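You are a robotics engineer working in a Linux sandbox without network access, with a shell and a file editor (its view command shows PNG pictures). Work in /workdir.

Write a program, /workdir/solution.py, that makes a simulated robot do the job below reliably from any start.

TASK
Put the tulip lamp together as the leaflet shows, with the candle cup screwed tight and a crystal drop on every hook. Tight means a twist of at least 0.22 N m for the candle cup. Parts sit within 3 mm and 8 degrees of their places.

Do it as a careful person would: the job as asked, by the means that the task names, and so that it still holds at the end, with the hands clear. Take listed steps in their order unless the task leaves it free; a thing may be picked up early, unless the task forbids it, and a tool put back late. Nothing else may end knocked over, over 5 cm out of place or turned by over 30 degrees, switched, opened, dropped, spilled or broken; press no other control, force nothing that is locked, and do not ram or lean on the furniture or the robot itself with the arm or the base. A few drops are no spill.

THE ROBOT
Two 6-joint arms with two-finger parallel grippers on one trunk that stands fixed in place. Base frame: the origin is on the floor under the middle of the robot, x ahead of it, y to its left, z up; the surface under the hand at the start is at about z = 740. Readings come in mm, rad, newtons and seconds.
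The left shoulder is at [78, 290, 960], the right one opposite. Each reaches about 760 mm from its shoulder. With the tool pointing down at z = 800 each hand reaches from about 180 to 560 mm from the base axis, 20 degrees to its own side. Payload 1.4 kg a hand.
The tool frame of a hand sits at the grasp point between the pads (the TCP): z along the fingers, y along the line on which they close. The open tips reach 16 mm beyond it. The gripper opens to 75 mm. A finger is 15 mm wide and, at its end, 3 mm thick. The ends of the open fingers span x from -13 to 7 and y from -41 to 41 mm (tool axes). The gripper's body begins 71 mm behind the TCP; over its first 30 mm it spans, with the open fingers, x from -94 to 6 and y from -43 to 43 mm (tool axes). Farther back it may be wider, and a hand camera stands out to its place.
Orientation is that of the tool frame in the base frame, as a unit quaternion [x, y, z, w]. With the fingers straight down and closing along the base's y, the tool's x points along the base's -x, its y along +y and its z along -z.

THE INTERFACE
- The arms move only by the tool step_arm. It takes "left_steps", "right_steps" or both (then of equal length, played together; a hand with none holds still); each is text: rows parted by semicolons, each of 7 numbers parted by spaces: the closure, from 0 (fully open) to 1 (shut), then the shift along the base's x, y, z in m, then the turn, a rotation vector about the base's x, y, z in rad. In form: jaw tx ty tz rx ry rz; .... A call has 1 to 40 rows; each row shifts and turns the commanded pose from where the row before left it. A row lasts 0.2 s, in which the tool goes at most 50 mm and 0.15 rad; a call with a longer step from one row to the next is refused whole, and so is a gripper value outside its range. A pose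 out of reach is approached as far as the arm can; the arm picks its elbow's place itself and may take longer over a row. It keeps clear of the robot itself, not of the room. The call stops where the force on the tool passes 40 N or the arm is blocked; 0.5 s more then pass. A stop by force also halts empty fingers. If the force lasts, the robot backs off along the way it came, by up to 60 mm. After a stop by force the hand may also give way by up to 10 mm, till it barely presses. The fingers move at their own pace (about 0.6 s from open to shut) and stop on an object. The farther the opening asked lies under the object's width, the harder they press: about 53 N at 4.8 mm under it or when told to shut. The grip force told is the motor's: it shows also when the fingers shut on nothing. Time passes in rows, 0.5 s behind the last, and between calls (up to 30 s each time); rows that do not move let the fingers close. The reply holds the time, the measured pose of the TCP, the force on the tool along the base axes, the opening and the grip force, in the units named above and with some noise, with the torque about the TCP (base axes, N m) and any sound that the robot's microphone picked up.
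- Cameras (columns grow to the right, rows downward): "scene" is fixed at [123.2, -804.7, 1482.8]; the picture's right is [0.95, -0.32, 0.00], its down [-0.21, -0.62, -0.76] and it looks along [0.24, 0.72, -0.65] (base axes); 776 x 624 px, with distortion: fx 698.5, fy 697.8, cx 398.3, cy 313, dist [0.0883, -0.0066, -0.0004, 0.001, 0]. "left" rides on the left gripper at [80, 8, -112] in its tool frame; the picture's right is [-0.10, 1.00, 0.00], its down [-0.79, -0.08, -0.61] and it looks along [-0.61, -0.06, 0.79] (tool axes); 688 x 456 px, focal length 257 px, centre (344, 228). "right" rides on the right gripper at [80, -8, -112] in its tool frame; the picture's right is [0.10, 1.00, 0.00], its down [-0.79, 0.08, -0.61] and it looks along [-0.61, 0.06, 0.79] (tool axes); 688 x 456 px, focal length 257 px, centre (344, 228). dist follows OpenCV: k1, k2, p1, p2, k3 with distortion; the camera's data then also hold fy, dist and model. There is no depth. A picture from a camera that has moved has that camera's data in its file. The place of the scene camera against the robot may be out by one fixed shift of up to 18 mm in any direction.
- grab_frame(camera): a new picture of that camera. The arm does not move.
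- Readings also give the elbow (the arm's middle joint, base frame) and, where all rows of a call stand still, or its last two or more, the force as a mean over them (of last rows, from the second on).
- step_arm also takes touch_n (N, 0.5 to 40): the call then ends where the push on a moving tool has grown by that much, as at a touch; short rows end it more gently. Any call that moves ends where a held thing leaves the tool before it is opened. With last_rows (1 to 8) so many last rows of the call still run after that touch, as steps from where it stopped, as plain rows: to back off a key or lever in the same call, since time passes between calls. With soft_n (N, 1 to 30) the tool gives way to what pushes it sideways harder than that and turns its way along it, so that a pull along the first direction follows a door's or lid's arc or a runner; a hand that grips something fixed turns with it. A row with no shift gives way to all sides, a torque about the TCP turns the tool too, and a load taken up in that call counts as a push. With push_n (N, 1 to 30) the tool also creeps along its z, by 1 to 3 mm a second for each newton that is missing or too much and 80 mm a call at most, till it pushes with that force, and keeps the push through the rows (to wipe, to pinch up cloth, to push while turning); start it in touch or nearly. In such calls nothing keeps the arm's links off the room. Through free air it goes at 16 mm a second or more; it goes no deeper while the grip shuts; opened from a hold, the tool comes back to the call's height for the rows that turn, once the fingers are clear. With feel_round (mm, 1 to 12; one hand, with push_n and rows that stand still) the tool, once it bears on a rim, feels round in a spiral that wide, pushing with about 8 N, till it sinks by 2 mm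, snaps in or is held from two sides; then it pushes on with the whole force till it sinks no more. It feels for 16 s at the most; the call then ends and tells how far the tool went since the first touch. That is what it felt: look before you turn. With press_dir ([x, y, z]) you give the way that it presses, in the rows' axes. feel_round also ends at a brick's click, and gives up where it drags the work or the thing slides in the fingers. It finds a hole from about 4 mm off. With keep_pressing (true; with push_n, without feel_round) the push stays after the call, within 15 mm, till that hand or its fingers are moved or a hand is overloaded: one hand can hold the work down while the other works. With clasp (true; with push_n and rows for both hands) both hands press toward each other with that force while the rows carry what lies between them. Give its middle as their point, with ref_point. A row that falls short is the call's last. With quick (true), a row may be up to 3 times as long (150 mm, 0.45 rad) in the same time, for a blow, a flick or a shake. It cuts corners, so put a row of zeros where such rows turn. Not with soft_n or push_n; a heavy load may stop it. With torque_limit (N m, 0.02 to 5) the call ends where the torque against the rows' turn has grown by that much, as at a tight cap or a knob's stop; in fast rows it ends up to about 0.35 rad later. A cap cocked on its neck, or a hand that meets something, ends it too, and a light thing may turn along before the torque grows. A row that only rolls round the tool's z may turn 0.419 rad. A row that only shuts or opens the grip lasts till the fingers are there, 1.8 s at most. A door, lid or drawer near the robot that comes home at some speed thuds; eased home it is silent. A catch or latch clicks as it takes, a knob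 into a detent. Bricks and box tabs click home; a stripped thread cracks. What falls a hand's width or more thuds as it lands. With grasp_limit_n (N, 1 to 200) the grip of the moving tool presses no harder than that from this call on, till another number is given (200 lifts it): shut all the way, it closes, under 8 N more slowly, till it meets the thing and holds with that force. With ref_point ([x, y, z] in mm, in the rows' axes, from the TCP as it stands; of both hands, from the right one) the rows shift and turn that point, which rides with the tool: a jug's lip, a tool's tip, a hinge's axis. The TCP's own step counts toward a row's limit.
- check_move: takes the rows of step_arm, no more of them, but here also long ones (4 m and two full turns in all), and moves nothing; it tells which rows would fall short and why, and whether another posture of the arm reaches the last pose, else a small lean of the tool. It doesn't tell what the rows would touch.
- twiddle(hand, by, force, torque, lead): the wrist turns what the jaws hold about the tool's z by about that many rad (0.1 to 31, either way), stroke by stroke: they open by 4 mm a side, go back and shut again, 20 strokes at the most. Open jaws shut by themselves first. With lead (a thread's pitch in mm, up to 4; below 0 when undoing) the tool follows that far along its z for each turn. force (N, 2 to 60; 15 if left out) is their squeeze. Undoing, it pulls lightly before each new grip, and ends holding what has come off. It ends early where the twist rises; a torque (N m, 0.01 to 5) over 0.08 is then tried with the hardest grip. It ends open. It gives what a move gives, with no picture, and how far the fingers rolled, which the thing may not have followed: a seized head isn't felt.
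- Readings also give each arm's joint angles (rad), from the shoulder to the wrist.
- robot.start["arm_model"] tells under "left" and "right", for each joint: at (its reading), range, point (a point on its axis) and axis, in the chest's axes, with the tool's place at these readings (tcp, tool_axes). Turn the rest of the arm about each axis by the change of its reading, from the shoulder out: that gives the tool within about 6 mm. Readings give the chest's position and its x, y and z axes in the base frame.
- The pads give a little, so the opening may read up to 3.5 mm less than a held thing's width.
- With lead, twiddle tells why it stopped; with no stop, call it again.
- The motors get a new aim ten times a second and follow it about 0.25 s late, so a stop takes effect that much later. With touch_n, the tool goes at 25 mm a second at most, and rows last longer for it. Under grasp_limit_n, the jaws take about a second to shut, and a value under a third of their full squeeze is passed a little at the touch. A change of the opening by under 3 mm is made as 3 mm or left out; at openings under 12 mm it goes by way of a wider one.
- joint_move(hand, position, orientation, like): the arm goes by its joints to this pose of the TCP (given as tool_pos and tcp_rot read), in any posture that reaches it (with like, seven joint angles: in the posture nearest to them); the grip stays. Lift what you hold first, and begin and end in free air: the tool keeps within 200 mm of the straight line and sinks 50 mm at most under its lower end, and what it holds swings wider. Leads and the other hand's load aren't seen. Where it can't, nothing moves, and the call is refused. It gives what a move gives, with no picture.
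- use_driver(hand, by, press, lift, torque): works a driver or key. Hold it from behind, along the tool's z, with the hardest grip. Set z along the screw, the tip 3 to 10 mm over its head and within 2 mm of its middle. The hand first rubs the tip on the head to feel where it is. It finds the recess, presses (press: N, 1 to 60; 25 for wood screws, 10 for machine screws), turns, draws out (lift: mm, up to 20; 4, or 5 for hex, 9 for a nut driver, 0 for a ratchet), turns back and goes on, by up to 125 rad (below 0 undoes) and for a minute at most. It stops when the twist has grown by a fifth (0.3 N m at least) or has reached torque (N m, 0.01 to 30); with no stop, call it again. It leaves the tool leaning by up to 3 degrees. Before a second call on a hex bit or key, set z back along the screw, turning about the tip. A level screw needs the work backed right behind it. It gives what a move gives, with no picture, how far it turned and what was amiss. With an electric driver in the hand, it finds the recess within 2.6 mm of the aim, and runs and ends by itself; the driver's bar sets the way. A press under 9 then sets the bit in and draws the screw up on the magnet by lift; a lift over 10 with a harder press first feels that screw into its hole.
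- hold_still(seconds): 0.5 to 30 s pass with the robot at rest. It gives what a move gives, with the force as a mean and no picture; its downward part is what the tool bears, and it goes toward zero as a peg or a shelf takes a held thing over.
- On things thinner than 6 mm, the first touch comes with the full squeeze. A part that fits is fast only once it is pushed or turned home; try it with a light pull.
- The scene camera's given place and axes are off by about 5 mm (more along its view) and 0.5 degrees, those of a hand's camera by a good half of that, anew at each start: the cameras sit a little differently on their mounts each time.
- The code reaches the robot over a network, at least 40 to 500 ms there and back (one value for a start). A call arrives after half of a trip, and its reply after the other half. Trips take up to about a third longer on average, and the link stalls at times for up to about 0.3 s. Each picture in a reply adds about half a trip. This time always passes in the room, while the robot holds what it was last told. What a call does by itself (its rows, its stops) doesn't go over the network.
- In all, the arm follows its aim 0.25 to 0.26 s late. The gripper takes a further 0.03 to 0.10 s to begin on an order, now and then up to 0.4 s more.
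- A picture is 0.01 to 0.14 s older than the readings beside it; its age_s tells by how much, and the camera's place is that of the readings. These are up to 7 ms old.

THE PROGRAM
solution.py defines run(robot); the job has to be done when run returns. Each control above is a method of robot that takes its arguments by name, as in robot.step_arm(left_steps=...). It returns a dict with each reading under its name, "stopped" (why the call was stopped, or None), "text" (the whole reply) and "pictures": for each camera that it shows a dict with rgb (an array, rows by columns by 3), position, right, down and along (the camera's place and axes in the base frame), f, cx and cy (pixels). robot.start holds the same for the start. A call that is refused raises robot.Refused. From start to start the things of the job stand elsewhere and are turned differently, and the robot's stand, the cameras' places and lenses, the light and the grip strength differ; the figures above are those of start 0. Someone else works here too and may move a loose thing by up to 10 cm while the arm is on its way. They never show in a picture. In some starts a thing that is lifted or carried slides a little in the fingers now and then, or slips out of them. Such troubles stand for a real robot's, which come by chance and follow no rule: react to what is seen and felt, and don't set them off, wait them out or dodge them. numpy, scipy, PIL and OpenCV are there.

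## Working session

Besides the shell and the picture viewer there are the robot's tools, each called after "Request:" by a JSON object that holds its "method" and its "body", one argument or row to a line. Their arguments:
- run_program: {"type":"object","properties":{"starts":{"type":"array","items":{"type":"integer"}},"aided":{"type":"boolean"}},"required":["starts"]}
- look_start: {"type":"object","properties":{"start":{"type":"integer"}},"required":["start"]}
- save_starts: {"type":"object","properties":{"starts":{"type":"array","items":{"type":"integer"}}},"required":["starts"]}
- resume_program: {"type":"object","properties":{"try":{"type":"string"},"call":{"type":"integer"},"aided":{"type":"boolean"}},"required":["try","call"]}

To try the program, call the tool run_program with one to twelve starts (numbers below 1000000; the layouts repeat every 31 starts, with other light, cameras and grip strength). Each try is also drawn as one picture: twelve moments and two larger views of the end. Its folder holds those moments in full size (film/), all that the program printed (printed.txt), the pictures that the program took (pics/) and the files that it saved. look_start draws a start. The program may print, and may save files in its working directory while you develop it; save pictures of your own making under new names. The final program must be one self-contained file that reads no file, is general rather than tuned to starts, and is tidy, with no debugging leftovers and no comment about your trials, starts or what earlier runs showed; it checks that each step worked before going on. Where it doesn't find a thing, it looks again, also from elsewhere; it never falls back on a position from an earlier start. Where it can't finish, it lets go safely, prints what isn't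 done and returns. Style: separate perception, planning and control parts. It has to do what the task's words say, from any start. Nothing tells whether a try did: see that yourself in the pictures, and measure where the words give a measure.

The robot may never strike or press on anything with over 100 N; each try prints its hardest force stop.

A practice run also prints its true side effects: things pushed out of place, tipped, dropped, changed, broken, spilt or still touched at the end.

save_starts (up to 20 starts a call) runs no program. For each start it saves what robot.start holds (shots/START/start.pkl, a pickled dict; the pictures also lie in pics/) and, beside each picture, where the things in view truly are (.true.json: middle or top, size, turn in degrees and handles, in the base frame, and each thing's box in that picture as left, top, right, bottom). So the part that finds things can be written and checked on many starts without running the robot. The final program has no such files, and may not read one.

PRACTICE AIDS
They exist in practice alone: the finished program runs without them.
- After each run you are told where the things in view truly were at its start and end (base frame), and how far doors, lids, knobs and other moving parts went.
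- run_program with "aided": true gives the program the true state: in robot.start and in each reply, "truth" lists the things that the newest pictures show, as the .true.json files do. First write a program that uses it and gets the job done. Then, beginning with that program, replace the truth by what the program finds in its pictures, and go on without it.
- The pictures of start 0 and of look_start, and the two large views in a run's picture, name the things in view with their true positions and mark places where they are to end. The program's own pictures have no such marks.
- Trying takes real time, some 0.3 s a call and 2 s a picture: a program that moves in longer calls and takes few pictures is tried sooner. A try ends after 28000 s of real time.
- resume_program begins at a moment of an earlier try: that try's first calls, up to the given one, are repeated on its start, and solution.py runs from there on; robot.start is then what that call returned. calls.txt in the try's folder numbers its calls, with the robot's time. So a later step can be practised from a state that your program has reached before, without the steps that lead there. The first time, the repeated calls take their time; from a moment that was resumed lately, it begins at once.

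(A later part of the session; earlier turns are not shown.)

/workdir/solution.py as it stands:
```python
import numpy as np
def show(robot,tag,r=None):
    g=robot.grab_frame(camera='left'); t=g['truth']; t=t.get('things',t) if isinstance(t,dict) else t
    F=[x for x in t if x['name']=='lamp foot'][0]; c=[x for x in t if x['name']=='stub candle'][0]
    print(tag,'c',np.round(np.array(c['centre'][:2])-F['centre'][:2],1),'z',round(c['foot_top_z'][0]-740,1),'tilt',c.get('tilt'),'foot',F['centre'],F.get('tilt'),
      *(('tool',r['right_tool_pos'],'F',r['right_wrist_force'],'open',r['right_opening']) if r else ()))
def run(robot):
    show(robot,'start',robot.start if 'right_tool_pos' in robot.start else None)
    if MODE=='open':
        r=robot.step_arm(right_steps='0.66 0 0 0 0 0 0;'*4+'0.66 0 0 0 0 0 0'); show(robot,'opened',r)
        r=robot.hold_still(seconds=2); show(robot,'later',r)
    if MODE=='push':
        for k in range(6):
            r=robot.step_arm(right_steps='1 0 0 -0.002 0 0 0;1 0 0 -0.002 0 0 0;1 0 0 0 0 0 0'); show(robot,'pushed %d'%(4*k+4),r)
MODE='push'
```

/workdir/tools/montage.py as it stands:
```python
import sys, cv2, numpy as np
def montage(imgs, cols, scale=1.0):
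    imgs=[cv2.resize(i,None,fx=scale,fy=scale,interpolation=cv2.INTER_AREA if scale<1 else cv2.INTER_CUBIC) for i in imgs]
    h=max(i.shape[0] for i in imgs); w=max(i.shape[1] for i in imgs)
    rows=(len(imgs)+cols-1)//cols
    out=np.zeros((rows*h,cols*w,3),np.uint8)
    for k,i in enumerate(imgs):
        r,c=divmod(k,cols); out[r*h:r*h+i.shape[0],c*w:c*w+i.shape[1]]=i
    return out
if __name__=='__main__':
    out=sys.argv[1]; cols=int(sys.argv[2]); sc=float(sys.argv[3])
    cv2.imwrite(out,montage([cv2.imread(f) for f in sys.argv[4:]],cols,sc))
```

```bash
cd /workdir; cat src/30_vision.py
```

```text
# ======================================================================
# Perception: fitting shapes to the edges in pictures
# ======================================================================

class Unknowns:
    """Some numbers to be estimated, scaled so that each is a priori within about 1 of zero."""

    def __init__(self, count):
        self.value = np.zeros(count)


class Belief:
    """A joint Gaussian over the unknowns that outlast a picture."""

    def __init__(self):
        self.unknowns, self.covariance = [], np.zeros((0, 0))


class Frame:
    """An uncertain pose: a mean, relative to a parent, moved by a twist that is linear in unknowns."""

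    def __init__(self, mean, spread=(0,) * 6, parent=None, axes=None):
        self.seat(mean, spread, parent, axes)

    def seat(self, mean, spread, parent=None, axes=None):
        """Begin anew from this mean. The spread is of shifts and turns in `axes`, else in its own."""
        self.mean, self.parent = mean, parent
        self.basis = np.diag(np.asarray(spread, float))[:, np.flatnonzero(spread)]
        if axes is not None:
            self.basis = adjoint(inverse(mean) @ axes) @ self.basis
        self.unknowns = Unknowns(self.basis.shape[1])

    def local(self):
        twist = self.basis @ self.unknowns.value
        return self.mean @ pose(twist[:3], rotation(twist[3:]))

    def world(self):
        return self.local() if self.parent is None else self.parent.world() @ self.local()

    def all_unknowns(self):
        return [self.unknowns] + (self.parent.all_unknowns() if self.parent else [])

    def jacobian(self, columns, count):
        """How the unknowns move the frame, as twists about the origin of the base."""
        J = np.zeros((6, count)) if self.parent is None else self.parent.jacobian(columns, count)
        T = self.world()
        R = T[:3, :3] @ self.local()[:3, :3].T @ self.mean[:3, :3]
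        J[:, columns[self.unknowns]] += adjoint(pose(T[:3, 3], R)) @ self.basis
        return J


class Body:
    """A shape at a frame. One that isn't `fitted` only hides others."""

    def __init__(self, name, shape, frame, fitted=True):
        self.name, self.shape, self.frame, self.fitted = name, shape, frame, fitted


def ramp(x, low, high):
    return np.clip((x - low) / (high - low), 0, 1)


def camera_pose(picture):
    axes = np.transpose([picture["right"], picture["down"], picture["along"]])
    return pose(picture["position"], nearest_rotation(axes))


class View:
    """A picture from an ideal pinhole camera, with a map of each material in it."""

    def __init__(self, picture, frame=None):
        rgb = picture["rgb"]
        self.f, self.centre = picture["f"], np.array([picture["cx"], picture["cy"]])
        if picture.get("dist") is not None:
            given = np.array([[self.f, 0, picture["cx"]], [0, picture.get("fy", self.f), picture["cy"]], [0, 0, 1]])
            ideal = np.array([[self.f, 0, picture["cx"]], [0, self.f, picture["cy"]], [0, 0, 1]])
            rgb = cv2.undistort(rgb, given, np.asarray(picture["dist"], float), None, ideal)
        self.frame = frame or Frame(camera_pose(picture))
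        self.rgb = cv2.GaussianBlur(rgb.astype(np.float32), (0, 0), 0.6)
        self.corner = np.array(rgb.shape[1::-1]) - 1
        self.maps = self._materials()
        self.screens = []

    def _materials(self):
        smooth = cv2.GaussianBlur(self.rgb, (0, 0), 0.5) + 4
        light = smooth.mean(2)
        u, v = np.log(smooth[..., 0] / smooth[..., 1]), np.log(smooth[..., 1] / smooth[..., 2])
        table = (u > 0.24) & (u < 0.6) & (np.abs(v - 1.1 * u) < 0.15) & (light > 20)
        table_light = np.median(light[table]) if table.sum() > 2000 else 60.0
        maps = np.zeros((WALNUT + 1,) + light.shape, np.float32)
        maps[WALNUT] = table
        maps[RED] = ramp(u - v, 0.15, 0.6)
        maps[BRASS] = ramp(v - 1.15 * u, 0.08, 0.4)
        maps[PALE] = ramp(u + v, 0.62, 0.3) * ramp(light / table_light, 0.6, 1.0)
        maps[WAX] = ramp(2 * u - v, 0.25, 0.13) * ramp(v, 0.45, 0.3) * ramp(light / table_light, 0.45, 0.9)
        maps[GLASS] = ramp(u + v, 0.55, 0.15)
        maps[BEECH] = ramp(light / table_light, 0.7, 1.7) * ramp(u + v, 0.4, 0.55) * ramp(np.abs(v - 1.3 * u), 0.3, 0.15)
        maps[BLACK] = ramp(u + v, 0.5, 0.25) * ramp(light / table_light, 1.6, 1.1)
        return maps

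    def project(self, points):
        local = apply(inverse(self.frame.world()), points)
        depth = np.maximum(local[..., 2], 1e-3)
        return self.centre + self.f * local[..., :2] / depth[..., None] - 0.5, local[..., 2]

    def ray(self, pixel):
        T = self.frame.world()
        return T[:3, 3], T[:3, :3] @ np.r_[(pixel + 0.5 - self.centre) / self.f, 1]

    def on_level(self, pixel, z):
        eye, ray = self.ray(pixel)
        return eye + ray * (z - eye[2]) / min(ray[2], -1e-3)

    def visible_outline(self, body, others, spacing=3.0):
        """The part of a body's outline that shows, in its own frame, with pixels and normals."""
        T, eye = body.frame.world(), self.frame.world()[:3, 3]
        local_eye = apply(inverse(T), eye)
        scale = max(np.linalg.norm(local_eye - body.shape.middle), 80) / self.f
        lines = body.shape.outline(local_eye, spacing * scale)
        pixel, depth = self.project(apply(T, lines.point))
        lines = chosen(lines, (depth > 20) & (pixel > 3).all(1) & (pixel < self.corner - 3).all(1))
        world = apply(T, lines.point)
        pixel, depth = self.project(world)
        tangent = unit(self.project(apply(T, lines.point + 0.01 * unit(lines.along)))[0] - pixel)
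        normal = np.c_[tangent[:, 1], -tangent[:, 0]]
        outward = self.project(apply(T, lines.point + 0.01 * unit(lines.out)))[0] - pixel
        normal *= np.where((normal * outward).sum(1) < 0, -1, 1)[:, None]
        shows = ~body.shape.hides(local_eye, lines.point)
        for other in others + self.screens:
            if other is not body and shows.any():
                back = inverse(other.frame.world())
                shows[shows] = ~other.shape.hides(apply(back, eye), apply(back, world[shows]))
        return chosen(lines, shows), pixel[shows], normal[shows], (lines.radius * self.f / depth)[shows]

    def find_edges(self, lines, pixel, normal, half_width, reach):
        """Along each normal, the offset of the edge that best suits the materials, and its strength."""
        pad = 2 * int(np.ceil(half_width.max())) + 6
        steps = np.arange(-2 * reach - pad, 2 * reach + pad + 1) / 2
        track = pixel[:, None] + steps[:, None] * normal[:, None]
        sideways = np.c_[-normal[:, 1], normal[:, 0]][:, None]
        colour = np.mean([sample(self.rgb, track + k * sideways) for k in (-1, 0, 1)], axis=0)
        maps = np.array([sample(m, track) for m in self.maps[:WALNUT]])
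        rows = np.arange(len(pixel))
        inner, outer = maps[lines.inner, rows], maps[lines.outer, rows]
        slope = np.zeros_like(colour)
        slope[:, 1:-1] = colour[:, 2:] - colour[:, :-2]
        light = cv2.blur(colour.mean(2), (13, 1)) + 20

        def at(values, offset):
            index = np.arange(pad, len(steps) - pad) + np.reshape(offset, (-1, 1))
            return values[rows[:, None], index]
        wire = (half_width > 0)[:, None]
        w = np.maximum(np.round(2 * half_width), 2).astype(int)
        step = np.linalg.norm(at(slope, 0), axis=2)
        ridge = np.sqrt(np.maximum(-(at(slope, -w) * at(slope, w)).sum(2), 0))
        response = np.where(wire, ridge, step)
        change = np.maximum(at(inner, -4) - at(inner, 4), at(outer, 4) - at(outer, -4))
        blind = ((lines.inner == lines.outer) | (lines.inner == PLAIN))[:, None]
        suits = np.where(wire, at(inner, 0) - (at(inner, -w - 4) + at(inner, w + 4)) / 3, np.where(blind, 0.4, change))
        unsure = np.where(wire | (lines.inner == GLASS)[:, None], 1, np.minimum(at(inner, -4), at(inner, 4)))
        score = np.sqrt(np.minimum(response / at(light, 0), 0.5)) * (0.12 + 0.2 * unsure + np.maximum(suits, 0))
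        offsets = steps[pad:-pad]
        peaks = np.zeros(response.shape, bool)
        peaks[:, 1:-1] = (response[:, 1:-1] >= response[:, :-2]) & (response[:, 1:-1] > response[:, 2:])
        best = np.clip(np.argmax(peaks * score * np.exp(-0.7 * (offsets / reach) ** 2), 1), 1, len(offsets) - 2)
        a, b, c = (response[rows, best + k] for k in (-1, 0, 1))
        fine = np.clip(0.25 * (a - c) / np.minimum(a - 2 * b + c, -1e-6), -0.25, 0.25)
        return offsets[best] + fine, peaks[rows, best] * ramp(score[rows, best], 0.07, 0.25)


def sample(image, pixels):
    return cv2.remap(image, pixels.astype(np.float32), None, cv2.INTER_LINEAR, borderMode=cv2.BORDER_REPLICATE)


Match = namedtuple("Match", "view body point normal target strength")


class Support(namedtuple("Support", "found total")):
    """How many points of an outline lie on an edge, of how many in sight."""

    def share(self):
        return self.found / max(self.total, 1)

    def weight(self):
        return self.found * self.share()

    def sure(self):
        return self.found >= 12 and self.share() > 0.4

    def doubtful(self):
        return self.total >= 10 and self.share() < 0.25


class Fit:
    """Moves cameras and bodies, within their priors, till the outlines lie on the pictures' edges."""

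    PIXEL_NOISE = 1.0

    def __init__(self, views, bodies, belief=None, earlier=None):
        """With an earlier fit that wasn't committed, this one goes on from the same prior."""
        self.views, self.bodies = views, bodies
        self.belief = belief or Belief()
        frames = [item.frame for view in views for item in [view] + view.screens] + [body.frame for body in bodies]
        self.columns, self.count = {}, 0
        for unknowns in self.belief.unknowns + [u for frame in frames for u in frame.all_unknowns()]:
            if unknowns not in self.columns:
                self.columns[unknowns] = slice(self.count, self.count + len(unknowns.value))
                self.count += len(unknowns.value)
        known = len(self.belief.covariance)
        self.initial = self.values()
        self.prior_mean = np.r_[(earlier or self).initial[:known], np.zeros(self.count - known)]
        self.prior = np.eye(self.count)
        self.prior[:known, :known] = np.linalg.inv(self.belief.covariance)
        self.matches, self.information = [], self.prior

    def values(self):
        return np.concatenate([unknowns.value for unknowns in self.columns])

    def assign(self, values):
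        for unknowns, columns in self.columns.items():
            unknowns.value = values[columns].copy()

    def undo(self):
        self.assign(self.initial)

    def commit(self, lasting):
        """Leave what was learnt about these unknowns in the belief."""
        kept = [unknowns for unknowns in self.columns if unknowns in lasting]
        index = np.concatenate([np.arange(self.count)[self.columns[unknowns]] for unknowns in kept])
        self.belief.unknowns, self.belief.covariance = kept, np.linalg.inv(self.information)[np.ix_(index, index)]

    def run(self, reaches=(8, 5, 3, 2)):
        for reach in reaches:
            self.match(reach)
            for scale in (0.5, 0.3, 0.2):
                self.step(max(scale * reach, 0.5))
        return self

    def match(self, reach):
        self.matches = []
        for view in self.views:
            for body in self.bodies:
                if body.fitted:
                    lines, pixel, normal, half_width = view.visible_outline(body, self.bodies)
                    if len(pixel) >= 4:
                        offset, strength = view.find_edges(lines, pixel, normal, half_width, reach)
                        self.matches.append(Match(view, body, lines.point, normal,
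                                                  pixel + offset[:, None] * normal, strength))

    @staticmethod
    def residuals(match):
        world = apply(match.body.frame.world(), match.point)
        pixel, depth = match.view.project(world)
        return ((pixel - match.target) * match.normal).sum(1), world, pixel, depth

    def step(self, scale):
        H, g = self.prior.copy(), self.prior @ (self.values() - self.prior_mean)
        frames = {item.frame for match in self.matches for item in (match.view, match.body)}
        jacobians = {frame: frame.jacobian(self.columns, self.count) for frame in frames}
        for match in self.matches:
            view = match.view
            error, world, pixel, depth = self.residuals(match)
            weight = match.strength / (1 + (error / scale / 2) ** 2) ** 2 / self.PIXEL_NOISE ** 2
            inward = -((pixel + 0.5 - view.centre) * match.normal).sum(1)
            pull = (np.c_[view.f * match.normal, inward] / depth[:, None]) @ view.frame.world()[:3, :3].T
            rows = np.c_[pull, np.cross(world, pull)]
            J = jacobians[match.body.frame] - jacobians[view.frame]
            used = np.flatnonzero(np.abs(J).any(0))
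            J = J[:, used]
            H[np.ix_(used, used)] += J.T @ (rows.T * weight @ rows) @ J
            g[used] += J.T @ (rows.T @ (weight * error))
        self.assign(self.values() - np.linalg.solve(H, g))
        self.information = H

    def support(self, *bodies, beyond=0.0):
        """The support of the bodies' outlines, as far as they lie beyond a radius."""
        found = total = 0
        for match in self.matches:
            if match.body in bodies:
                counted = np.hypot(*match.point[:, :2].T) >= beyond
                found += (counted * match.strength * (np.abs(self.residuals(match)[0]) < 1.2)).sum()
                total += counted.sum()
        return Support(found, total)

    def hook_support(self):
        return self.support(*(body for body in self.bodies if body.name == "dish"), beyond=HOOK[0, 0] + 2)
```

```bash
cd /workdir; cat src/40_world.py
```

```text
# ======================================================================
# Perception: the state of the workplace
# ======================================================================

def standing(shift, turn=0.0):
    """The spread of a thing that stands on the table."""
    return (shift, shift, 0, 0, 0, turn)


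def lying(shift):
    """The spread of a thing that lies on the table, in axes that stand under it."""
    return (shift, shift, 1.5, 0.06, 0.06, 0.2)


def loose(shift, turn):
    return (shift,) * 3 + (turn,) * 3


def best_supported(fits):
    """The best of some (pose, support) pairs."""
    return max(fits, key=lambda fit: fit[1].weight(), default=(None, Support(0, 0)))


def convincing(name, T, support):
    """Whether a thing that was searched for is really there. The many edges of a drop often meet others by chance."""
    if kind_of(name) == "drop":
        return support.found > 0.45 * support.total + 15
    return support.found >= 15 and support.share() > (0.4 if rest_tilt(name, T) else 0.33)


def at_hook(hook, attitude, eye=HOOK[1] - (0, EYE_PLAY)):
    """The pose of a drop whose eye is at this (r, z) in a hook's frame."""
    return hook @ pose((eye[0], 0, eye[1]), attitude) @ pose(-EYE_HEIGHT * UP)


def frozen(item):
    """A copy of a body or view that no fit moves."""
    item = copy(item)
    item.frame = Frame(item.frame.world())
    if isinstance(item, View):
        item.screens = [frozen(screen) for screen in item.screens]
    else:
        item.fitted = False
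    return item


class Workplace:
    """Keeps one consistent estimate of the arms, the cameras and the things."""

    LANDMARKS = ("foot", "dish", "stem", "cup", "shade", "candle")
    DRIFT = 0.03                # the share of its prior spread that each unknown regains per look

    def __init__(self, robot):
        self.robot = robot
        self.hands = [Hand(name, robot.start) for name in HANDS]
        self.scene_camera = Frame(camera_pose(robot.start["pictures"]["scene"]), loose(12, 0.012))
        self.belief = Belief()
        self.things = {}
        self.table = None
        self.failed_approaches = []     # hands and poses at which they got no hold

    def other(self, hand):
        return self.hands[1 - self.hands.index(hand)]

    def pose(self, name):
        return self.things[name].frame.world()

    def carried_by(self, name):
        """The names of the things that rest on this one."""
        return [body.name for body in self.things.values() if body.frame.parent is self.things[name].frame]

    def family(self, name):
        """The names of a thing and of all that it bears."""
        names = [name]
        for each in names:
            names += self.carried_by(each) if each in self.things else []
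        return names

    def holder(self, name):
        return next((hand for hand in self.hands if hand.held and hand.held.name == name), None)

    def hook(self, number, turn=0.0):
        """A hook's pose, which lies on the dish's axis with x along the hook."""
        return self.pose("dish") @ upright(0, 0, number * 60 * DEG + turn, 0)

    def hook_near(self, drop):
        return round(heading(apply(inverse(self.pose("dish")) @ drop, EYE_HEIGHT * UP)) / DEG / 60) % 6

    def is_threaded(self, name):
        """Whether a hook passes through a drop's eye."""
        T = self.pose(name)
        r, side, z = apply(inverse(self.hook(self.hook_near(T))) @ T, EYE_HEIGHT * UP)
        return r < HOOK[2, 0] - 2 and np.hypot(side, z - np.interp(r, *HOOK.T)) < EYE_PLAY + 1

    def unhung(self):
        return [name for name in self.things if kind_of(name) == "drop" and name not in self.carried_by("dish")]

    def free_hooks(self, but_for=None):
        return sorted(set(range(6)) - {self.hook_near(self.pose(name)) for name in self.carried_by("dish") if name != but_for})

    def free_holes(self, but_for=None):
        taken = [self.things[name].frame.local()[:3, 3] for name in self.carried_by("rack") if name != but_for]
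        return [pose(hole) for hole in RACK_HOLES if all(np.linalg.norm(each - hole) > 20 for each in taken)]

    def imagined(self):
        """A copy in which things can be moved about at will."""
        place, frames = copy(self), {body.frame: copy(body.frame) for body in self.things.values()}
        for frame in frames.values():
            frame.parent = frames.get(frame.parent, frame.parent)
        place.things = {name: Body(name, body.shape, frames[body.frame]) for name, body in self.things.items()}
        return place

    # ---- what rests on what

    def stand(self, name, T, doubt=25.0):
        """Enter a thing as standing or lying on the table about there."""
        if rest_tilt(name, T):
            self.attach(name, None, T, lying(doubt), pose(apply(T, SHAPES[kind_of(name)].middle)))
        else:
            spread = standing(doubt, 0.2 if name in ("dish", "rack", "leaflet", "block", "foot") else 0)
            self.attach(name, None, upright(T[0, 3], T[1, 3], heading(T[:, 0])), spread)

    def attach(self, name, parent, local, spread, axes=None):
        body = self.things.setdefault(name, Body(name, SHAPES[kind_of(name)], Frame(local)))
        body.frame.seat(local, spread, parent, axes)

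    def hang(self, name, number, turn):
        """Enter a drop as hanging on a hook."""
        local = at_hook(upright(0, 0, number * 60 * DEG, 0), rotation(UP * turn))
        self.attach(name, self.things["dish"].frame, local, (2, 2, 2, 0.05, 0.05, 0.2))

    def loosen(self, name, spread, axes=None):
        """Allow for a thing having shifted on what carries it."""
        frame = self.things[name].frame
        frame.seat(frame.local(), spread, frame.parent, axes)

    def unsettle(self):
        """Allow for held things sliding in the fingers, and for fallen ones rolling."""
        for name, body in self.things.items():
            if self.holder(name):
                swings = (0.008,) * 3 if kind_of(name) == "drop" else (0.015, 0.04, 0.015)
                self.loosen(name, (1.5, 0.4, 1.5) + swings, np.eye(4))
            elif body.frame.parent is None and rest_tilt(name, self.pose(name)):
                self.stand(name, self.pose(name), 4.0)

    # ---- pictures

    def view(self, hand=None, picture=None):
        """A picture from a hand's camera, or from the scene camera, with what may hide things in it."""
        camera = hand.name if hand else "scene"
        picture = picture or self.robot.grab_frame(camera=camera)["pictures"][camera]
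        view = View(picture, hand.calibration.camera_frame(hand.frame.parent) if hand else self.scene_camera)
        view.screens = [Body("trunk", shape, Frame(T), fitted=False) for shape, T in TRUNK_SCREENS]
        for each in self.hands:
            view.screens += each.screens() + ([] if each is hand else each.link_screens())
        return view

    def _commit(self, fit):
        lasting = [self.scene_camera.unknowns] + [body.frame.unknowns for body in self.things.values()]
        fit.commit(lasting + [unknowns for hand in self.hands for unknowns in hand.calibration.lasting()])
        self.belief.covariance += self.DRIFT ** 2 * np.eye(len(self.belief.covariance))

    def gauge_camera(self, hand, view):
        """Learn how a hand's camera sits on its mount from the edges of the fingers."""
        view = copy(view)
        view.screens = []
        fingers = Body(hand.name, finger_borders(hand.opening), Frame(np.eye(4), loose(0.2, 0), view.frame.parent))
        self._commit(Fit([view], [fingers], self.belief).run((10, 6, 3, 2)))

    def refine(self, views, reaches=(9, 5, 3, 2)):
        """Fit everything to these views, but for things that aren't where they should be.

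        Returns the support of each thing together with what it bears, and that of the hooks.
        """
        bodies = [copy(body) for body in self.things.values()]
        fit = Fit(views, bodies, self.belief).run(reaches)
        own, hooks = {body.name: fit.support(body) for body in bodies}, fit.hook_support()

        def whole(name):
            return Support(*np.sum([own[each] for each in self.family(name)], axis=0))
        astray = [each for name in own if whole(name).doubtful() for each in self.family(name)]
        if astray:
            fit.undo()
            for body in bodies:
                body.fitted = body.name not in astray
            fit = Fit(views, bodies, self.belief).run(reaches)
            own.update({body.name: fit.support(body) for body in bodies if body.fitted})
        self._commit(fit)
        return dict({name: whole(name) for name in own}, hooks=hooks)

    def best_pose(self, name, poses, spread, views, axes=None, by_hooks=False):
        """Of the fits of a thing and what it bears that begin at these poses, the pose and support of the best."""
        views = [frozen(view) for view in views]
        others = [frozen(body) for body in self.things.values() if body.name not in self.family(name)]
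        results = []
        for T in poses:
            frame = Frame(T, spread, axes=axes)
            bodies = [Body(name, SHAPES[kind_of(name)], frame)] + [
                Body(each, self.things[each].shape, Frame(inverse(self.pose(name)) @ self.pose(each), parent=frame))
                for each in self.family(name)[1:]]
            fit = Fit(views, bodies + others).run((14, 7, 3, 2))
            results.append((frame.world(), fit.hook_support() if by_hooks else fit.support(*bodies)))
        return best_supported(results)

    def best_turn(self, name, T, views):
        """The pose near this one, of the dish or of the lamp, at which the hooks show best, and their support."""
        poses = [T @ upright(0, 0, turn * DEG, 0) for turn in range(-25, 30, 10)]
        return self.best_pose(name, poses, standing(3, 0.1), views, by_hooks=True)

    # ---- finding things on the table

    def find(self, name, views, near, tilt, z=TABLE_Z):
        """The likeliest pose of a thing that rests at this tilt, anywhere or near a place, with its support."""
        kind = kind_of(name)
        grid = (Grid((170, -660), (1060, 660), 6.0 if tilt else 8.0, z) if near is None
                else Grid(near[:2] - 130, near[:2] + 130, 4.0, z))
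        others = [body for body in self.things.values() if body.name not in self.family(name)]
        poses = [seen.pose for seen in find_on_table(views, kind, grid, self.table, others, 12, tilt)]
        if tilt and poses:
            spins = [upright(0, 0, spin * DEG, 0) for spin in ((0, 45, 90, 135) if kind == "drop" else (0,))]
            tries = [T @ upright(0, 0, turn, 0) @ resting(kind, tilt) @ spin for T in poses[:2] for turn in (0, np.pi) for spin in spins]
            return self.best_pose(name, tries, lying(25), views, poses[0])
        if name in self.things and name in ("foot", "rack"):
            old, period = heading(self.pose(name)[:, 0]), LOOKS[name].period
            poses = [upright(*T[:2, 3], old + (wrap(heading(T[:, 0]) - old, period) if period else 0)) for T in poses]
        if kind in ("leaflet", "block"):
            return self.best_pose(name, [T @ upright(0, 0, turn, 0) for T in poses[:4] for turn in (0, -0.13, 0.13)],
                                  standing(25, 0.2), views)
        return self.best_pose(name, poses[:2], standing(25, 0.2), views)

    def search(self, name, views, near=None, tilts=(0,), rival=Support(0, 0)):
        """Look for a thing that rests on the table at one of these tilts, and enter it if it shows better than a rival."""
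        levels = [TABLE_Z] + [TABLE_Z + RACK_HEIGHT] * (kind_of(name) == "drop")
        T, support = best_supported(self.find(name, views, near, tilt, z) for tilt in tilts for z in levels)
        if not convincing(name, T, support) or support.share() < rival.share() + 0.08:
            return False
        self.stand(name, self.best_turn(name, T, views)[0] if "dish" in self.family(name) else T, 8.0)
        return True

    def seats(self, name):
        """The poses, on each thing that can bear it, in which a part may be."""
        if kind_of(name) != "drop":
            turn = heading((inverse(self.pose("foot")) @ self.pose(name))[:, 0])
            return {"foot": [upright(0, 0, turn, z) for z in np.arange(SEATS[name], ENTRIES[name], 7)]} if name in SEATS else {}
        holes = [hole @ rotated for hole in self.free_holes(name) for rotated in
                 [upright(0, 0, spin * DEG, 0) for spin in (0, 45, 90, 135)]
                 + [pose(R=rotation(0.22 * level(k * np.pi / 2))) for k in range(4)]]
        return {"rack": holes, "dish": [at_hook(upright(0, 0, k * 60 * DEG, 0), np.eye(3)) for k in self.free_hooks(name)]}

    def relocate(self, name, views, near=None):
        """Look for a thing wherever it may have got to, and enter it where it shows best."""
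        rival = Support(0, 0)
        for parent, poses in self.seats(name).items():
            T, support = self.best_pose(name, [self.pose(parent) @ each for each in poses], (2, 2, 3, 0.1, 0.1, 0.3), views)
            if support.sure() and convincing(name, T, support) and support.weight() > rival.weight():
                self.attach(name, self.things[parent].frame, inverse(self.pose(parent)) @ T, loose(1.5, 0.03))
                rival = support
        return self.search(name, views, near, [0] * (name in LOOKS) + FALLEN.get(kind_of(name), []), rival) or rival.sure()

    def strays(self, support, wanted=None):
        """The things on the table that are missing from their places, or that bear a wanted thing which isn't seen well."""
        return [name for name, body in self.things.items() if body.frame.parent is None
                and (support[name].doubtful() or wanted in self.family(name) and not support[wanted].sure())]

    def search_turn(self, views, before):
        """If the lamp's hooks show badly, look for a turn at which they do far better, and enter it."""
        if "dish" not in self.family("foot") or before.total < 50 or before.share() > 0.45:
            return False
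        T, support = self.best_turn("foot", self.pose("foot"), views)
        if support.found < 25 or support.share() < before.share() + 0.3:
            return False
        self.stand("foot", T, 2.0)
        return True

    def search_in_hand(self, hand, views, before):
        """Look for a held thing that may have slid or swung in the fingers."""
        name, tool = hand.held.name, hand.tool()
        slips = [(0, 0, sink) for sink in range(0, 36, 7)] + [(0, 0.2, 2), (0, -0.2, 2), (0.13, 0, 0), (-0.13, 0, 0)]
        poses = [shifted(turned(self.pose(name), tool[:3, :3] @ (roll, swing, 0), tool[:3, 3]), -sink * UP)
                 for roll, swing, sink in slips]
        T, support = self.best_pose(name, poses, (4, 0.6, 4, 0.08, 0.15, 0.04), views, tool)
        if not support.sure() or support.share() < before.share() + 0.1:
            return False
        self.attach(name, hand.frame, inverse(tool) @ T, loose(1.0, 0.02))
        return True

    def _align(self, views):
        """Move the cameras till the sightings of each landmark fall on one place."""
        grid, matches = Grid((170, -660), (900, 660), 8.0), []
        for kind in self.LANDMARKS:
            sightings = find_on_table(views, kind, grid, self.table, self.things.values(), 45)
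            if len(sightings) >= 2:
                self.stand(kind, sightings[0].pose)
                middle = np.tile(SHAPES[kind].middle * UP, (2, 1))
                matches += [Match(view, self.things[kind], middle, np.eye(2), view.project(apply(T, middle))[0],
                                  np.full(2, 0.15 * score ** 2)) for view, T, score in sightings]
        fit = Fit(views, list(self.things.values()), self.belief)
        fit.matches = matches
        for scale in (20, 12, 8, 5, 3, 2, 2):
            fit.step(scale)
        return fit.run((7, 4, 2))

    def survey(self, views):
        """Find the things, and how the arms and cameras are off, from views all over the table."""
        self.things, self.table = {}, TableTop(views)
        aligned = self._align(views)
        self.things, self.table = {}, TableTop(views)
        for kind in LOOKS:
            self.search(kind, views)
        self.enter_drops()
        self._commit(Fit(views, list(self.things.values()), self.belief, aligned).run((5, 3, 2)))

    def enter_drops(self):
        if "rack" in self.things:
            for k, hole in enumerate(RACK_HOLES):
                self.attach(f"drop {k + 1}", self.things["rack"].frame, pose(hole), (0.7, 0.7, 0, 0.02, 0.02, 0.05))
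```

```bash
cd /workdir; cat src/20_shapes.py
```

```text
# ======================================================================
# Shapes: what the parts look like and which room they take
# ======================================================================

PLAIN, RED, BRASS, PALE, WAX, GLASS, BEECH, BLACK, WALNUT = range(9)

# Points on an outline, with its direction there, a vector toward its outer side, the
# materials on both sides and, for a wire, its radius.
Outline = namedtuple("Outline", "point along out inner outer radius")


def outline(point, along, out, inner, outer=PLAIN, radius=0.0):
    n = len(point)
    return Outline(point, np.broadcast_to(along, (n, 3)), np.broadcast_to(out, (n, 3)),
                   np.broadcast_to(inner, n), np.broadcast_to(outer, n), np.broadcast_to(radius, n))


def joined(outlines):
    outlines = list(outlines) or [outline(np.zeros((0, 3)), UP, UP, PLAIN)]
    return Outline(*(np.concatenate(field) for field in zip(*outlines)))


def chosen(lines, which):
    return Outline(*(field[which] for field in lines))


def spread(lengths, spacing):
    """Sample pieces of these lengths: for each sample its piece, and its share of the way."""
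    counts = np.maximum(np.round(np.asarray(lengths) / spacing), 1).astype(int)
    piece = np.repeat(np.arange(len(counts)), counts)
    return piece, (np.arange(len(piece)) - (np.cumsum(counts) - counts)[piece] + 0.5) / counts[piece]


class Lathe:
    """A body of revolution round z.

    The profile runs counter-clockwise in the (r, z) plane. Its rows are (r, z, material of the
    band that begins there, whether that circle shows as a line).
    """

    def __init__(self, rows):
        rows = np.array(rows, float)
        self.r, self.z = rows[:, 0], rows[:, 1]
        self.material, self.crease = rows[:-1, 2].astype(int), rows[:, 3] > 0
        self.dr, self.dz = np.diff(self.r), np.diff(self.z)
        self.length = np.hypot(self.dr, self.dz)
        self.nr, self.nz = self.dz / self.length, -self.dr / self.length

    def outline(self, eye, spacing):
        return joined([self._flanks(eye, spacing), self._circles(eye, spacing)])

    def _flanks(self, eye, spacing):
        """The straight lines where the bands turn away from the eye."""
        with np.errstate(all="ignore"):
            cosine = (self.r[:-1] - self.nz * (eye[2] - self.z[:-1]) / self.nr) / np.hypot(*eye[:2])
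        bands = np.flatnonzero((np.abs(cosine) < 1) & (self.nr > 0) & (self.length > spacing / 2))
        piece, share = spread(self.length[bands], spacing)
        k, share = np.tile(bands[piece], 2), np.tile(share, 2)
        angle = heading(eye) + np.repeat([1, -1], len(piece)) * np.arccos(cosine[k])
        radial = np.c_[np.cos(angle), np.sin(angle), 0 * angle]

        def mix(r, z):
            return radial * r[:, None] + UP * z[:, None]
        return outline(mix(self.r[k] + share * self.dr[k], self.z[k] + share * self.dz[k]),
                       mix(self.dr[k], self.dz[k]), mix(self.nr[k], self.nz[k]), self.material[k])

    def _circles(self, eye, spacing):
        """The arcs between two bands that bound the picture of the body or show as lines."""
        corners = 1 + np.flatnonzero(self.r[1:-1] > 0)
        piece, share = spread(2 * np.pi * self.r[corners], spacing)
        b = corners[piece]
        a = b - 1
        radial = np.c_[np.cos(2 * np.pi * share), np.sin(2 * np.pi * share), 0 * share]

        def mix(r, z):
            return radial * r[:, None] + UP * z[:, None]
        point = mix(self.r[b], self.z[b])
        sight = unit(eye - point)
        normal_a, normal_b = mix(self.nr[a], self.nz[a]), mix(self.nr[b], self.nz[b])
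        sees_a, sees_b = (normal_a * sight).sum(1) > 0, (normal_b * sight).sum(1) > 0
        rim = (sees_a != sees_b) & (self.dr[a] * self.dz[b] - self.dz[a] * self.dr[b] > 0)
        line = sees_a & sees_b & self.crease[b]
        out = np.where(rim[:, None], normal_a + normal_b, mix(self.dr[b], self.dz[b]))
        lines = outline(point, np.cross(UP, radial), out, np.where(sees_a, self.material[a], self.material[b]),
                        np.where(rim, PLAIN, self.material[b]))
        return chosen(lines, rim | line)

    def hides(self, eye, points):
        ray = (points - eye)[:, None, :]
        reach = 1 - 1.5 / np.linalg.norm(ray, axis=2)
        dz = np.where(np.abs(self.dz) < 0.02, 0.02, self.dz)
        slope = self.dr / dz
        r0, r1 = self.r[:-1] + slope * (eye[2] - self.z[:-1]) - 0.1, slope * ray[..., 2]
        a = ray[..., 0] ** 2 + ray[..., 1] ** 2 - r1 ** 2
        b = ray[..., 0] * eye[0] + ray[..., 1] * eye[1] - r0 * r1
        c = eye[0] ** 2 + eye[1] ** 2 - r0 ** 2
        hidden = np.zeros(len(points), bool)
        with np.errstate(all="ignore"):
            root = np.sqrt(b * b - a * c)
            for t in ((-b - root) / a, (-b + root) / a):
                share = (eye[2] + t * ray[..., 2] - self.z[:-1]) / dz
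                hidden |= ((t > 0) & (t < reach) & (share >= 0) & (share <= 1)).any(1)
        return hidden

    def distance(self, points):
        """The signed distance of points from the surface."""
        r = np.hypot(points[:, 0], points[:, 1])[:, None] - self.r[:-1]
        z = points[:, 2:] - self.z[:-1]
        share = np.clip((r * self.dr + z * self.dz) / self.length ** 2, 0, 1)
        gap = np.hypot(r - share * self.dr, z - share * self.dz).min(1)
        with np.errstate(all="ignore"):
            crossings = (((z >= 0) != (z >= self.dz)) & (r < z * self.dr / self.dz)).sum(1)
        return np.where(crossings % 2 == 1, -gap, gap)

    def cloud(self, spacing):
        piece, share = spread(self.length, spacing)
        r = np.r_[self.r[piece] + share * self.dr[piece], self.r.max()]
        z = np.r_[self.z[piece] + share * self.dz[piece], self.z[self.r.argmax()]]
        ring, share = spread(2 * np.pi * r, spacing)
        return np.c_[r[ring] * np.cos(2 * np.pi * share), r[ring] * np.sin(2 * np.pi * share), z[ring]]


class Block:
    """A convex body, given by its corners."""

    def __init__(self, corners, material=PLAIN):
        self.corners, self.material = np.array(corners, float), material
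        hull = ConvexHull(self.corners)
        self.planes = np.unique(hull.equations.round(6), axis=0)
        edges = [(np.intersect1d(hull.simplices[i], hull.simplices[j]), hull.equations[[i, j], :3])
                 for i, others in enumerate(hull.neighbors) for j in others
                 if i < j and hull.equations[i, :3] @ hull.equations[j, :3] < 0.9999]
        self.ends = self.corners[np.array([ends for ends, _ in edges])]
        self.normals = np.array([normals for _, normals in edges])
        self.along = self.ends[:, 1] - self.ends[:, 0]

    def _edge_points(self, spacing):
        k, share = spread(np.linalg.norm(self.along, axis=1), spacing)
        return k, self.ends[k, 0] + share[:, None] * self.along[k]

    def outline(self, eye, spacing):
        k, point = self._edge_points(spacing if self.material == GLASS else 2 * spacing)
        seen = (np.einsum("nij,nj->ni", self.normals[k], eye - point) > 0).sum(1)
        lines = outline(point, self.along[k], self.normals[k].sum(1), self.material,
                        np.where(seen == 2, self.material, PLAIN))
        return chosen(lines, seen > 0)

    def hides(self, eye, points):
        ray = points - eye
        height, rate = self.planes[:, :3] @ eye + self.planes[:, 3] + 0.2, ray @ self.planes[:, :3].T
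        t = -height / np.where(np.abs(rate) < 1e-9, 1e-9, rate)
        enter = np.where(rate < -1e-9, t, 0).max(1)
        leave = np.where(rate >= -1e-9, t, 1).min(1)
        return np.maximum(enter, 0) < np.minimum(leave, 1)

    def distance(self, points):
        return (points @ self.planes[:, :3].T + self.planes[:, 3]).max(1)

    def cloud(self, spacing):
        return np.r_[self.corners, self._edge_points(spacing)[1]]


def box(low, high, material=PLAIN):
    return Block([(x, y, z) for x in (low[0], high[0]) for y in (low[1], high[1]) for z in (low[2], high[2])],
                 material)


def slab(section, half_width, material):
    """A prism along y with this (x, z) section."""
    return Block([(x, y, z) for x, z in section for y in (-half_width, half_width)], material)


class Wires:
    """Thin bent rods, each given by its corner points."""

    def __init__(self, paths, radius, material):
        self.starts = np.concatenate([np.array(path, float)[:-1] for path in paths])
        self.along = np.concatenate([np.diff(np.array(path, float), axis=0) for path in paths])
        self.length = np.linalg.norm(self.along, axis=1)
        self.radius, self.material = radius, material

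    def _points(self, spacing):
        k, share = spread(self.length, spacing)
        return k, self.starts[k] + share[:, None] * self.along[k]

    def outline(self, eye, spacing):
        k, point = self._points(spacing * 0.6)
        out = np.cross(unit(self.along[k]), unit(point - eye))
        lines = outline(point, self.along[k], out, self.material, radius=self.radius)
        return chosen(lines, np.linalg.norm(out, axis=1) > 0.35)

    def hides(self, eye, points):
        return np.zeros(len(points), bool)

    def distance(self, points):
        offset = points[:, None] - self.starts
        share = np.clip((offset * self.along).sum(2) / self.length ** 2, 0, 1)
        return np.linalg.norm(offset - share[..., None] * self.along, axis=2).min(1) - self.radius

    def cloud(self, spacing):
        return np.r_[self._points(spacing)[1], self.starts + self.along]


class Borders(Wires):
    """Lines along which a material ends, each with the direction that points away from it."""

    def __init__(self, paths, outward, material):
        super().__init__(paths, 0.0, material)
        self.outward = np.repeat(np.array(outward, float), [len(path) - 1 for path in paths], axis=0)

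    def outline(self, eye, spacing):
        k, point = self._points(spacing * 0.6)
        return outline(point, self.along[k], self.outward[k], self.material)


class Shape:
    """A rigid thing made of such pieces."""

    def __init__(self, *pieces, spacing=12.0):
        self.pieces = pieces
        self.cloud = np.concatenate([piece.cloud(spacing) for piece in pieces])
        self.middle = (self.cloud.min(0) + self.cloud.max(0)) / 2
        self.size = np.linalg.norm(self.cloud - self.middle, axis=1).max() + spacing / 3

    def outline(self, eye, spacing):
        return joined(piece.outline(eye, spacing) for piece in self.pieces)

    def hides(self, eye, points):
        ray = points - eye
        share = np.clip(ray @ (self.middle - eye) / (ray * ray).sum(1), 0, 1)
        near = np.linalg.norm(eye + share[:, None] * ray - self.middle, axis=1) < self.size
        hidden = np.zeros(len(points), bool)
        if near.any():
            hidden[near] = np.any([piece.hides(eye, points[near]) for piece in self.pieces], axis=0)
        return hidden

    def distance(self, points, within=60.0):
        """Signed distances from the surface; those over `within` are only lower bounds."""
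        gap = np.linalg.norm(points - self.middle, axis=1) - self.size
        near = gap < within
        if near.any():
            gap[near] = np.min([piece.distance(points[near]) for piece in self.pieces], axis=0)
        return gap
```

```bash
cd /workdir; python3 dev/ov.py 042_start167 8 2 412,candle,45 413,candle,45 415,candle,45 416,candle,45 2>&1 | tail -3; cat dev/ov.py
```

```text
"ov.py run zoom cols call[,thing,radius][,raw]... -> view/m.png with the fitted outlines"
exec(open('/workdir/dev/off.py').read())
run=glob.glob('/workdir/runs/'+sys.argv[1]+'*')[0]; C={n:r for n,_,_,r in load_calls(run)}; ims=[]; z=float(sys.argv[2]); O={}
with open(run+'/overlays.pkl','rb') as f:
    while True:
        try: O.update({c:(p,m) for c,p,m in pickle.load(f)})
        except Exception: break
for a in sys.argv[4:]:
    n,*box=a.split(','); n=int(n); c,p=next(iter(C[n]['pictures'].items())); im=np.clip(cv2.imread(p['file'])*1.3,0,255).astype(np.uint8)
    im=cv2.resize(im,None,fx=z,fy=z,interpolation=cv2.INTER_CUBIC)
    if n in O and 'raw' not in box:
        for name,px,ok in O[n][0]:
            for q,g in zip((px+.5)*z-.5,ok): cv2.circle(im,(int(round(q[0])),int(round(q[1]))),int(z>2.5),(0,255,0) if g else (255,80,0),-1)
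    if box and box[0]!='raw':
        x,y=(O[n][1][box[0].replace('_',' ')]+.5)*z; r=int(int(box[1])*z); im=cv2.getRectSubPix(im,(2*r,2*r),(float(x),float(y)))
    im=np.ascontiguousarray(im[::-1,::-1] if c!='scene' else im); cv2.putText(im,f'{n}{c[0]}',(4,16),0,.5,(0,255,255)); ims.append(im)
cv2.imwrite('/workdir/view/m.png',montage(ims,int(sys.argv[3]),1))
```

View /workdir/view/m.png

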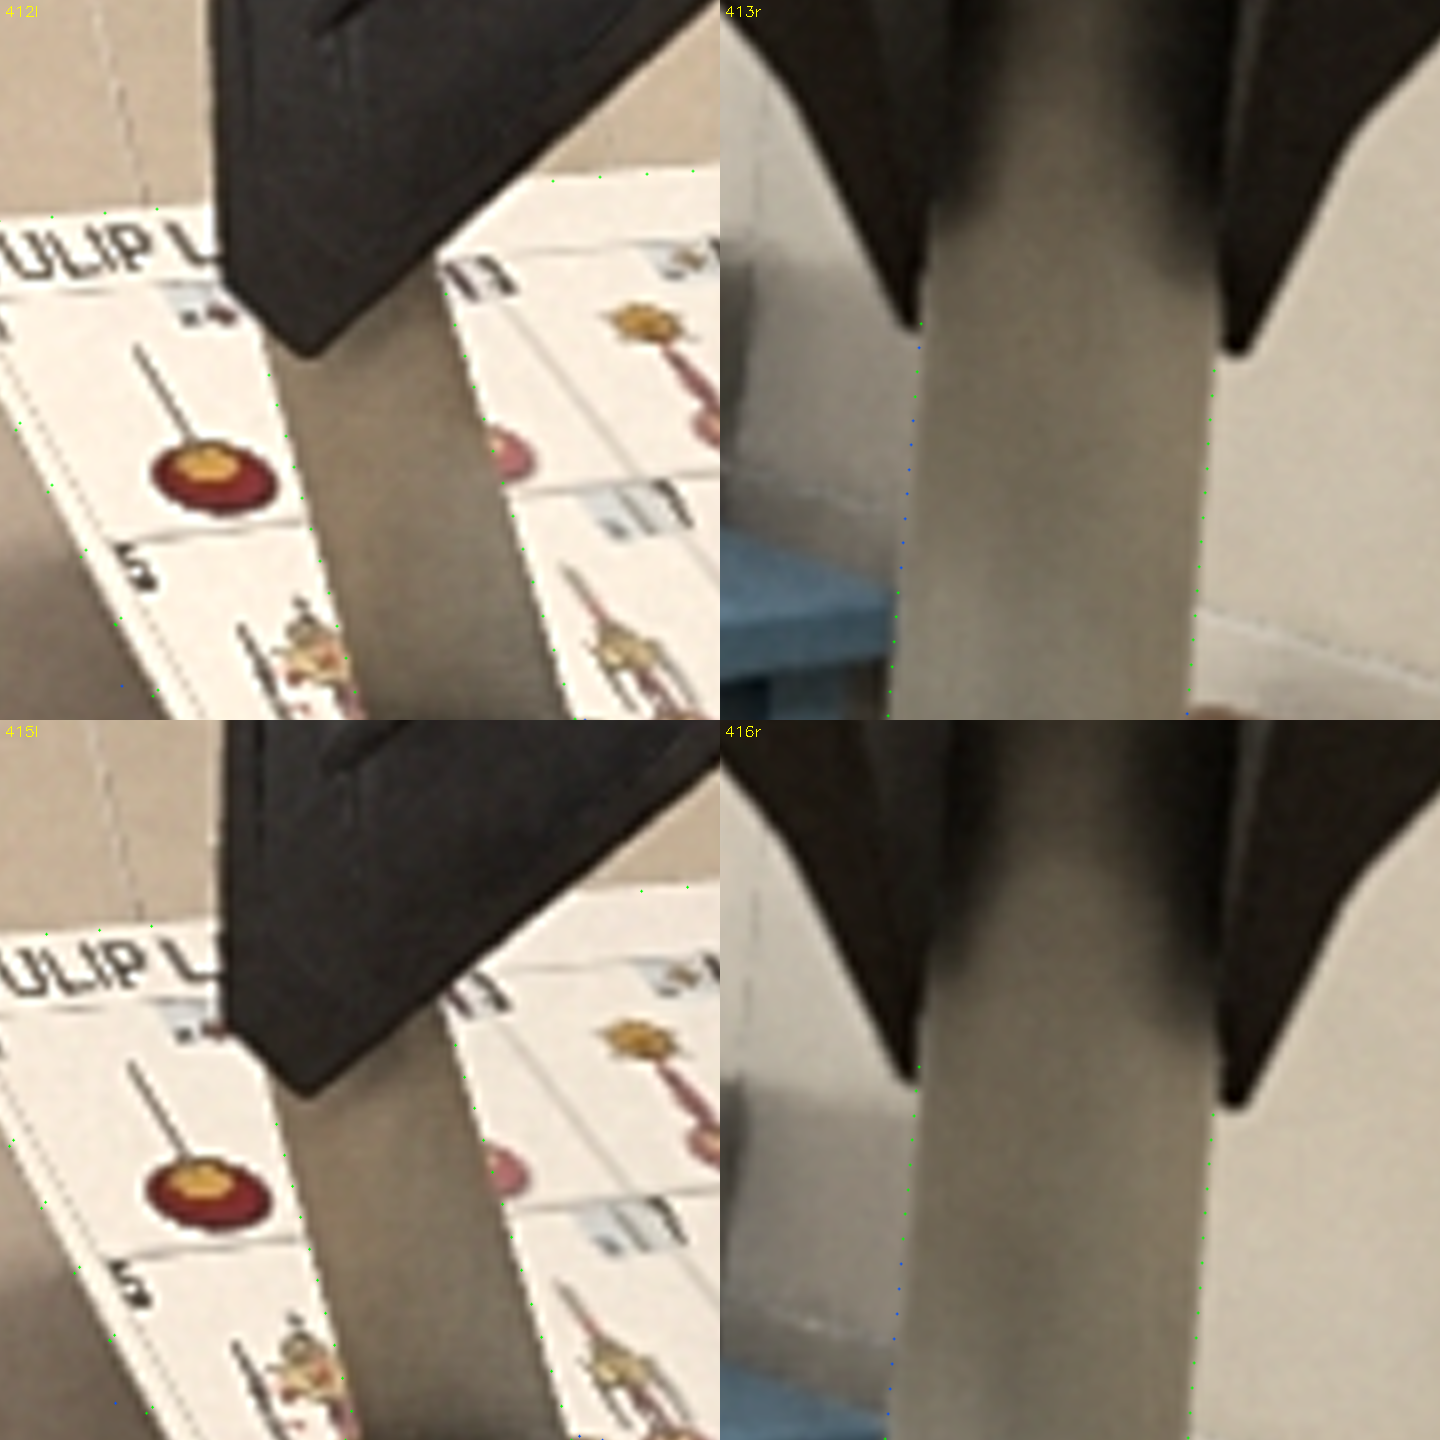

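```bash
cd /workdir; cat dev/replay.py; sed -n '/def load_state/,/^def /p' dev/off.py; ls runs/042_start167 | head -30
```

```text
"replay.py RUN call...: replays a run with its own code; saves (Assembly, last views) after these calls to /tmp/st_RUN_call.pkl"
import sys,os,glob,pickle,types,cv2,tempfile
run=glob.glob('/workdir/runs/'+sys.argv[1]+'*')[0]; stops=sorted(map(int,sys.argv[2:]))
o={}; exec(open('/workdir/dev/off.py').read(),o); C={n:(name,r) for n,name,_,r in o['load_calls'](run)}
os.chdir(tempfile.mkdtemp()); G={'__name__':'<run_path>'}; exec(compile(open('/workdir/solution.py' if os.environ.get('NEW') else run+'/solution.py').read(),'solution.py','exec'),G)
snaps=sorted((int(f.split('_')[-1][:-4]),f) for f in glob.glob(run+'/snap_*.pkl')); snaps=[x for x in snaps if x[0]<stops[0]]
n0=snaps[-1][0] if snaps else min(C)
if snaps: G['RESUME']=snaps[-1][1].split('/runs/')[1]
STATE={}; VIEWS=[]
class Done(BaseException): pass
class R:
    class Refused(Exception): pass
    n=n0; start=o['with_rgb'](run,0,C[n0][1])
    def __getattr__(s,name):
        def call(**k):
            R.n+=1; assert C[R.n][0]==name,(R.n,name,C[R.n][0]); return o['with_rgb'](run,0,C[R.n][1])
        return call
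def dump():
    A=STATE['A']; G['_mod'](); r=A.place.robot; A.place.robot=A.motion.robot=None
    pickle.dump((A,VIEWS[-12:]),open('/tmp/st_%s_%d.pkl'%(sys.argv[1],R.n),'wb')); A.place.robot=A.motion.robot=r
    stops.pop(0)
    if not stops: raise Done
def view(self,*a,f=G['Workplace'].view,**k):
    v=f(self,*a,**k); VIEWS.append(v); del VIEWS[:-12]
    if R.n>=stops[0]: dump()
    return v
G['Workplace'].view=view
def steps(self,f=G['Assembly'].steps): STATE['A']=self; return f(self)
G['Assembly'].steps=steps; G['snapshot']=lambda *a:None; G['_print']=lambda *a,**k:print(*a,**k) if 'file' in k else None
if 'DROP_P' in G:
    import ast,re
    log=open(run+'/log.txt').read(); plan=ast.literal_eval(re.search(r'FALL PLAN (.*)',log).group(1))
    for m in re.finditer(r'^ *(\d+).*LETTING FALL (\w+)',log,re.M):
        if int(m.group(1))<n0: plan[m.group(2)].pop(0)
    G['_FALLS'].update(plan)
if os.environ.get('PATCH'): exec(open('/workdir/'+os.environ['PATCH']).read(),G)
try: G['run'](R()); print('ended at',R.n,open('log.txt').read()[-20000:])
except Done: print(open('log.txt').read() if os.environ.get('NEW') else 'saved')
def load_state(run,n):
    import types
    m=types.ModuleType('<run_path>'); m.__dict__.update(globals()); sys.modules['<run_path>']=m
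    return pickle.load(open(f'/tmp/st_{run}_{n}.pkl','rb'))
calls.pkl
calls.txt
film
film.png
log.txt
overlays.pkl
pics
printed.txt
snap_s10_317.pkl
snap_s11_356.pkl
snap_s12_384.pkl
snap_s1_23.pkl
snap_s2_41.pkl
snap_s3_74.pkl
snap_s4_104.pkl
snap_s5_137.pkl
snap_s6_188.pkl
snap_s7_215.pkl
snap_s8_244.pkl
snap_s9_290.pkl
solution.py
```

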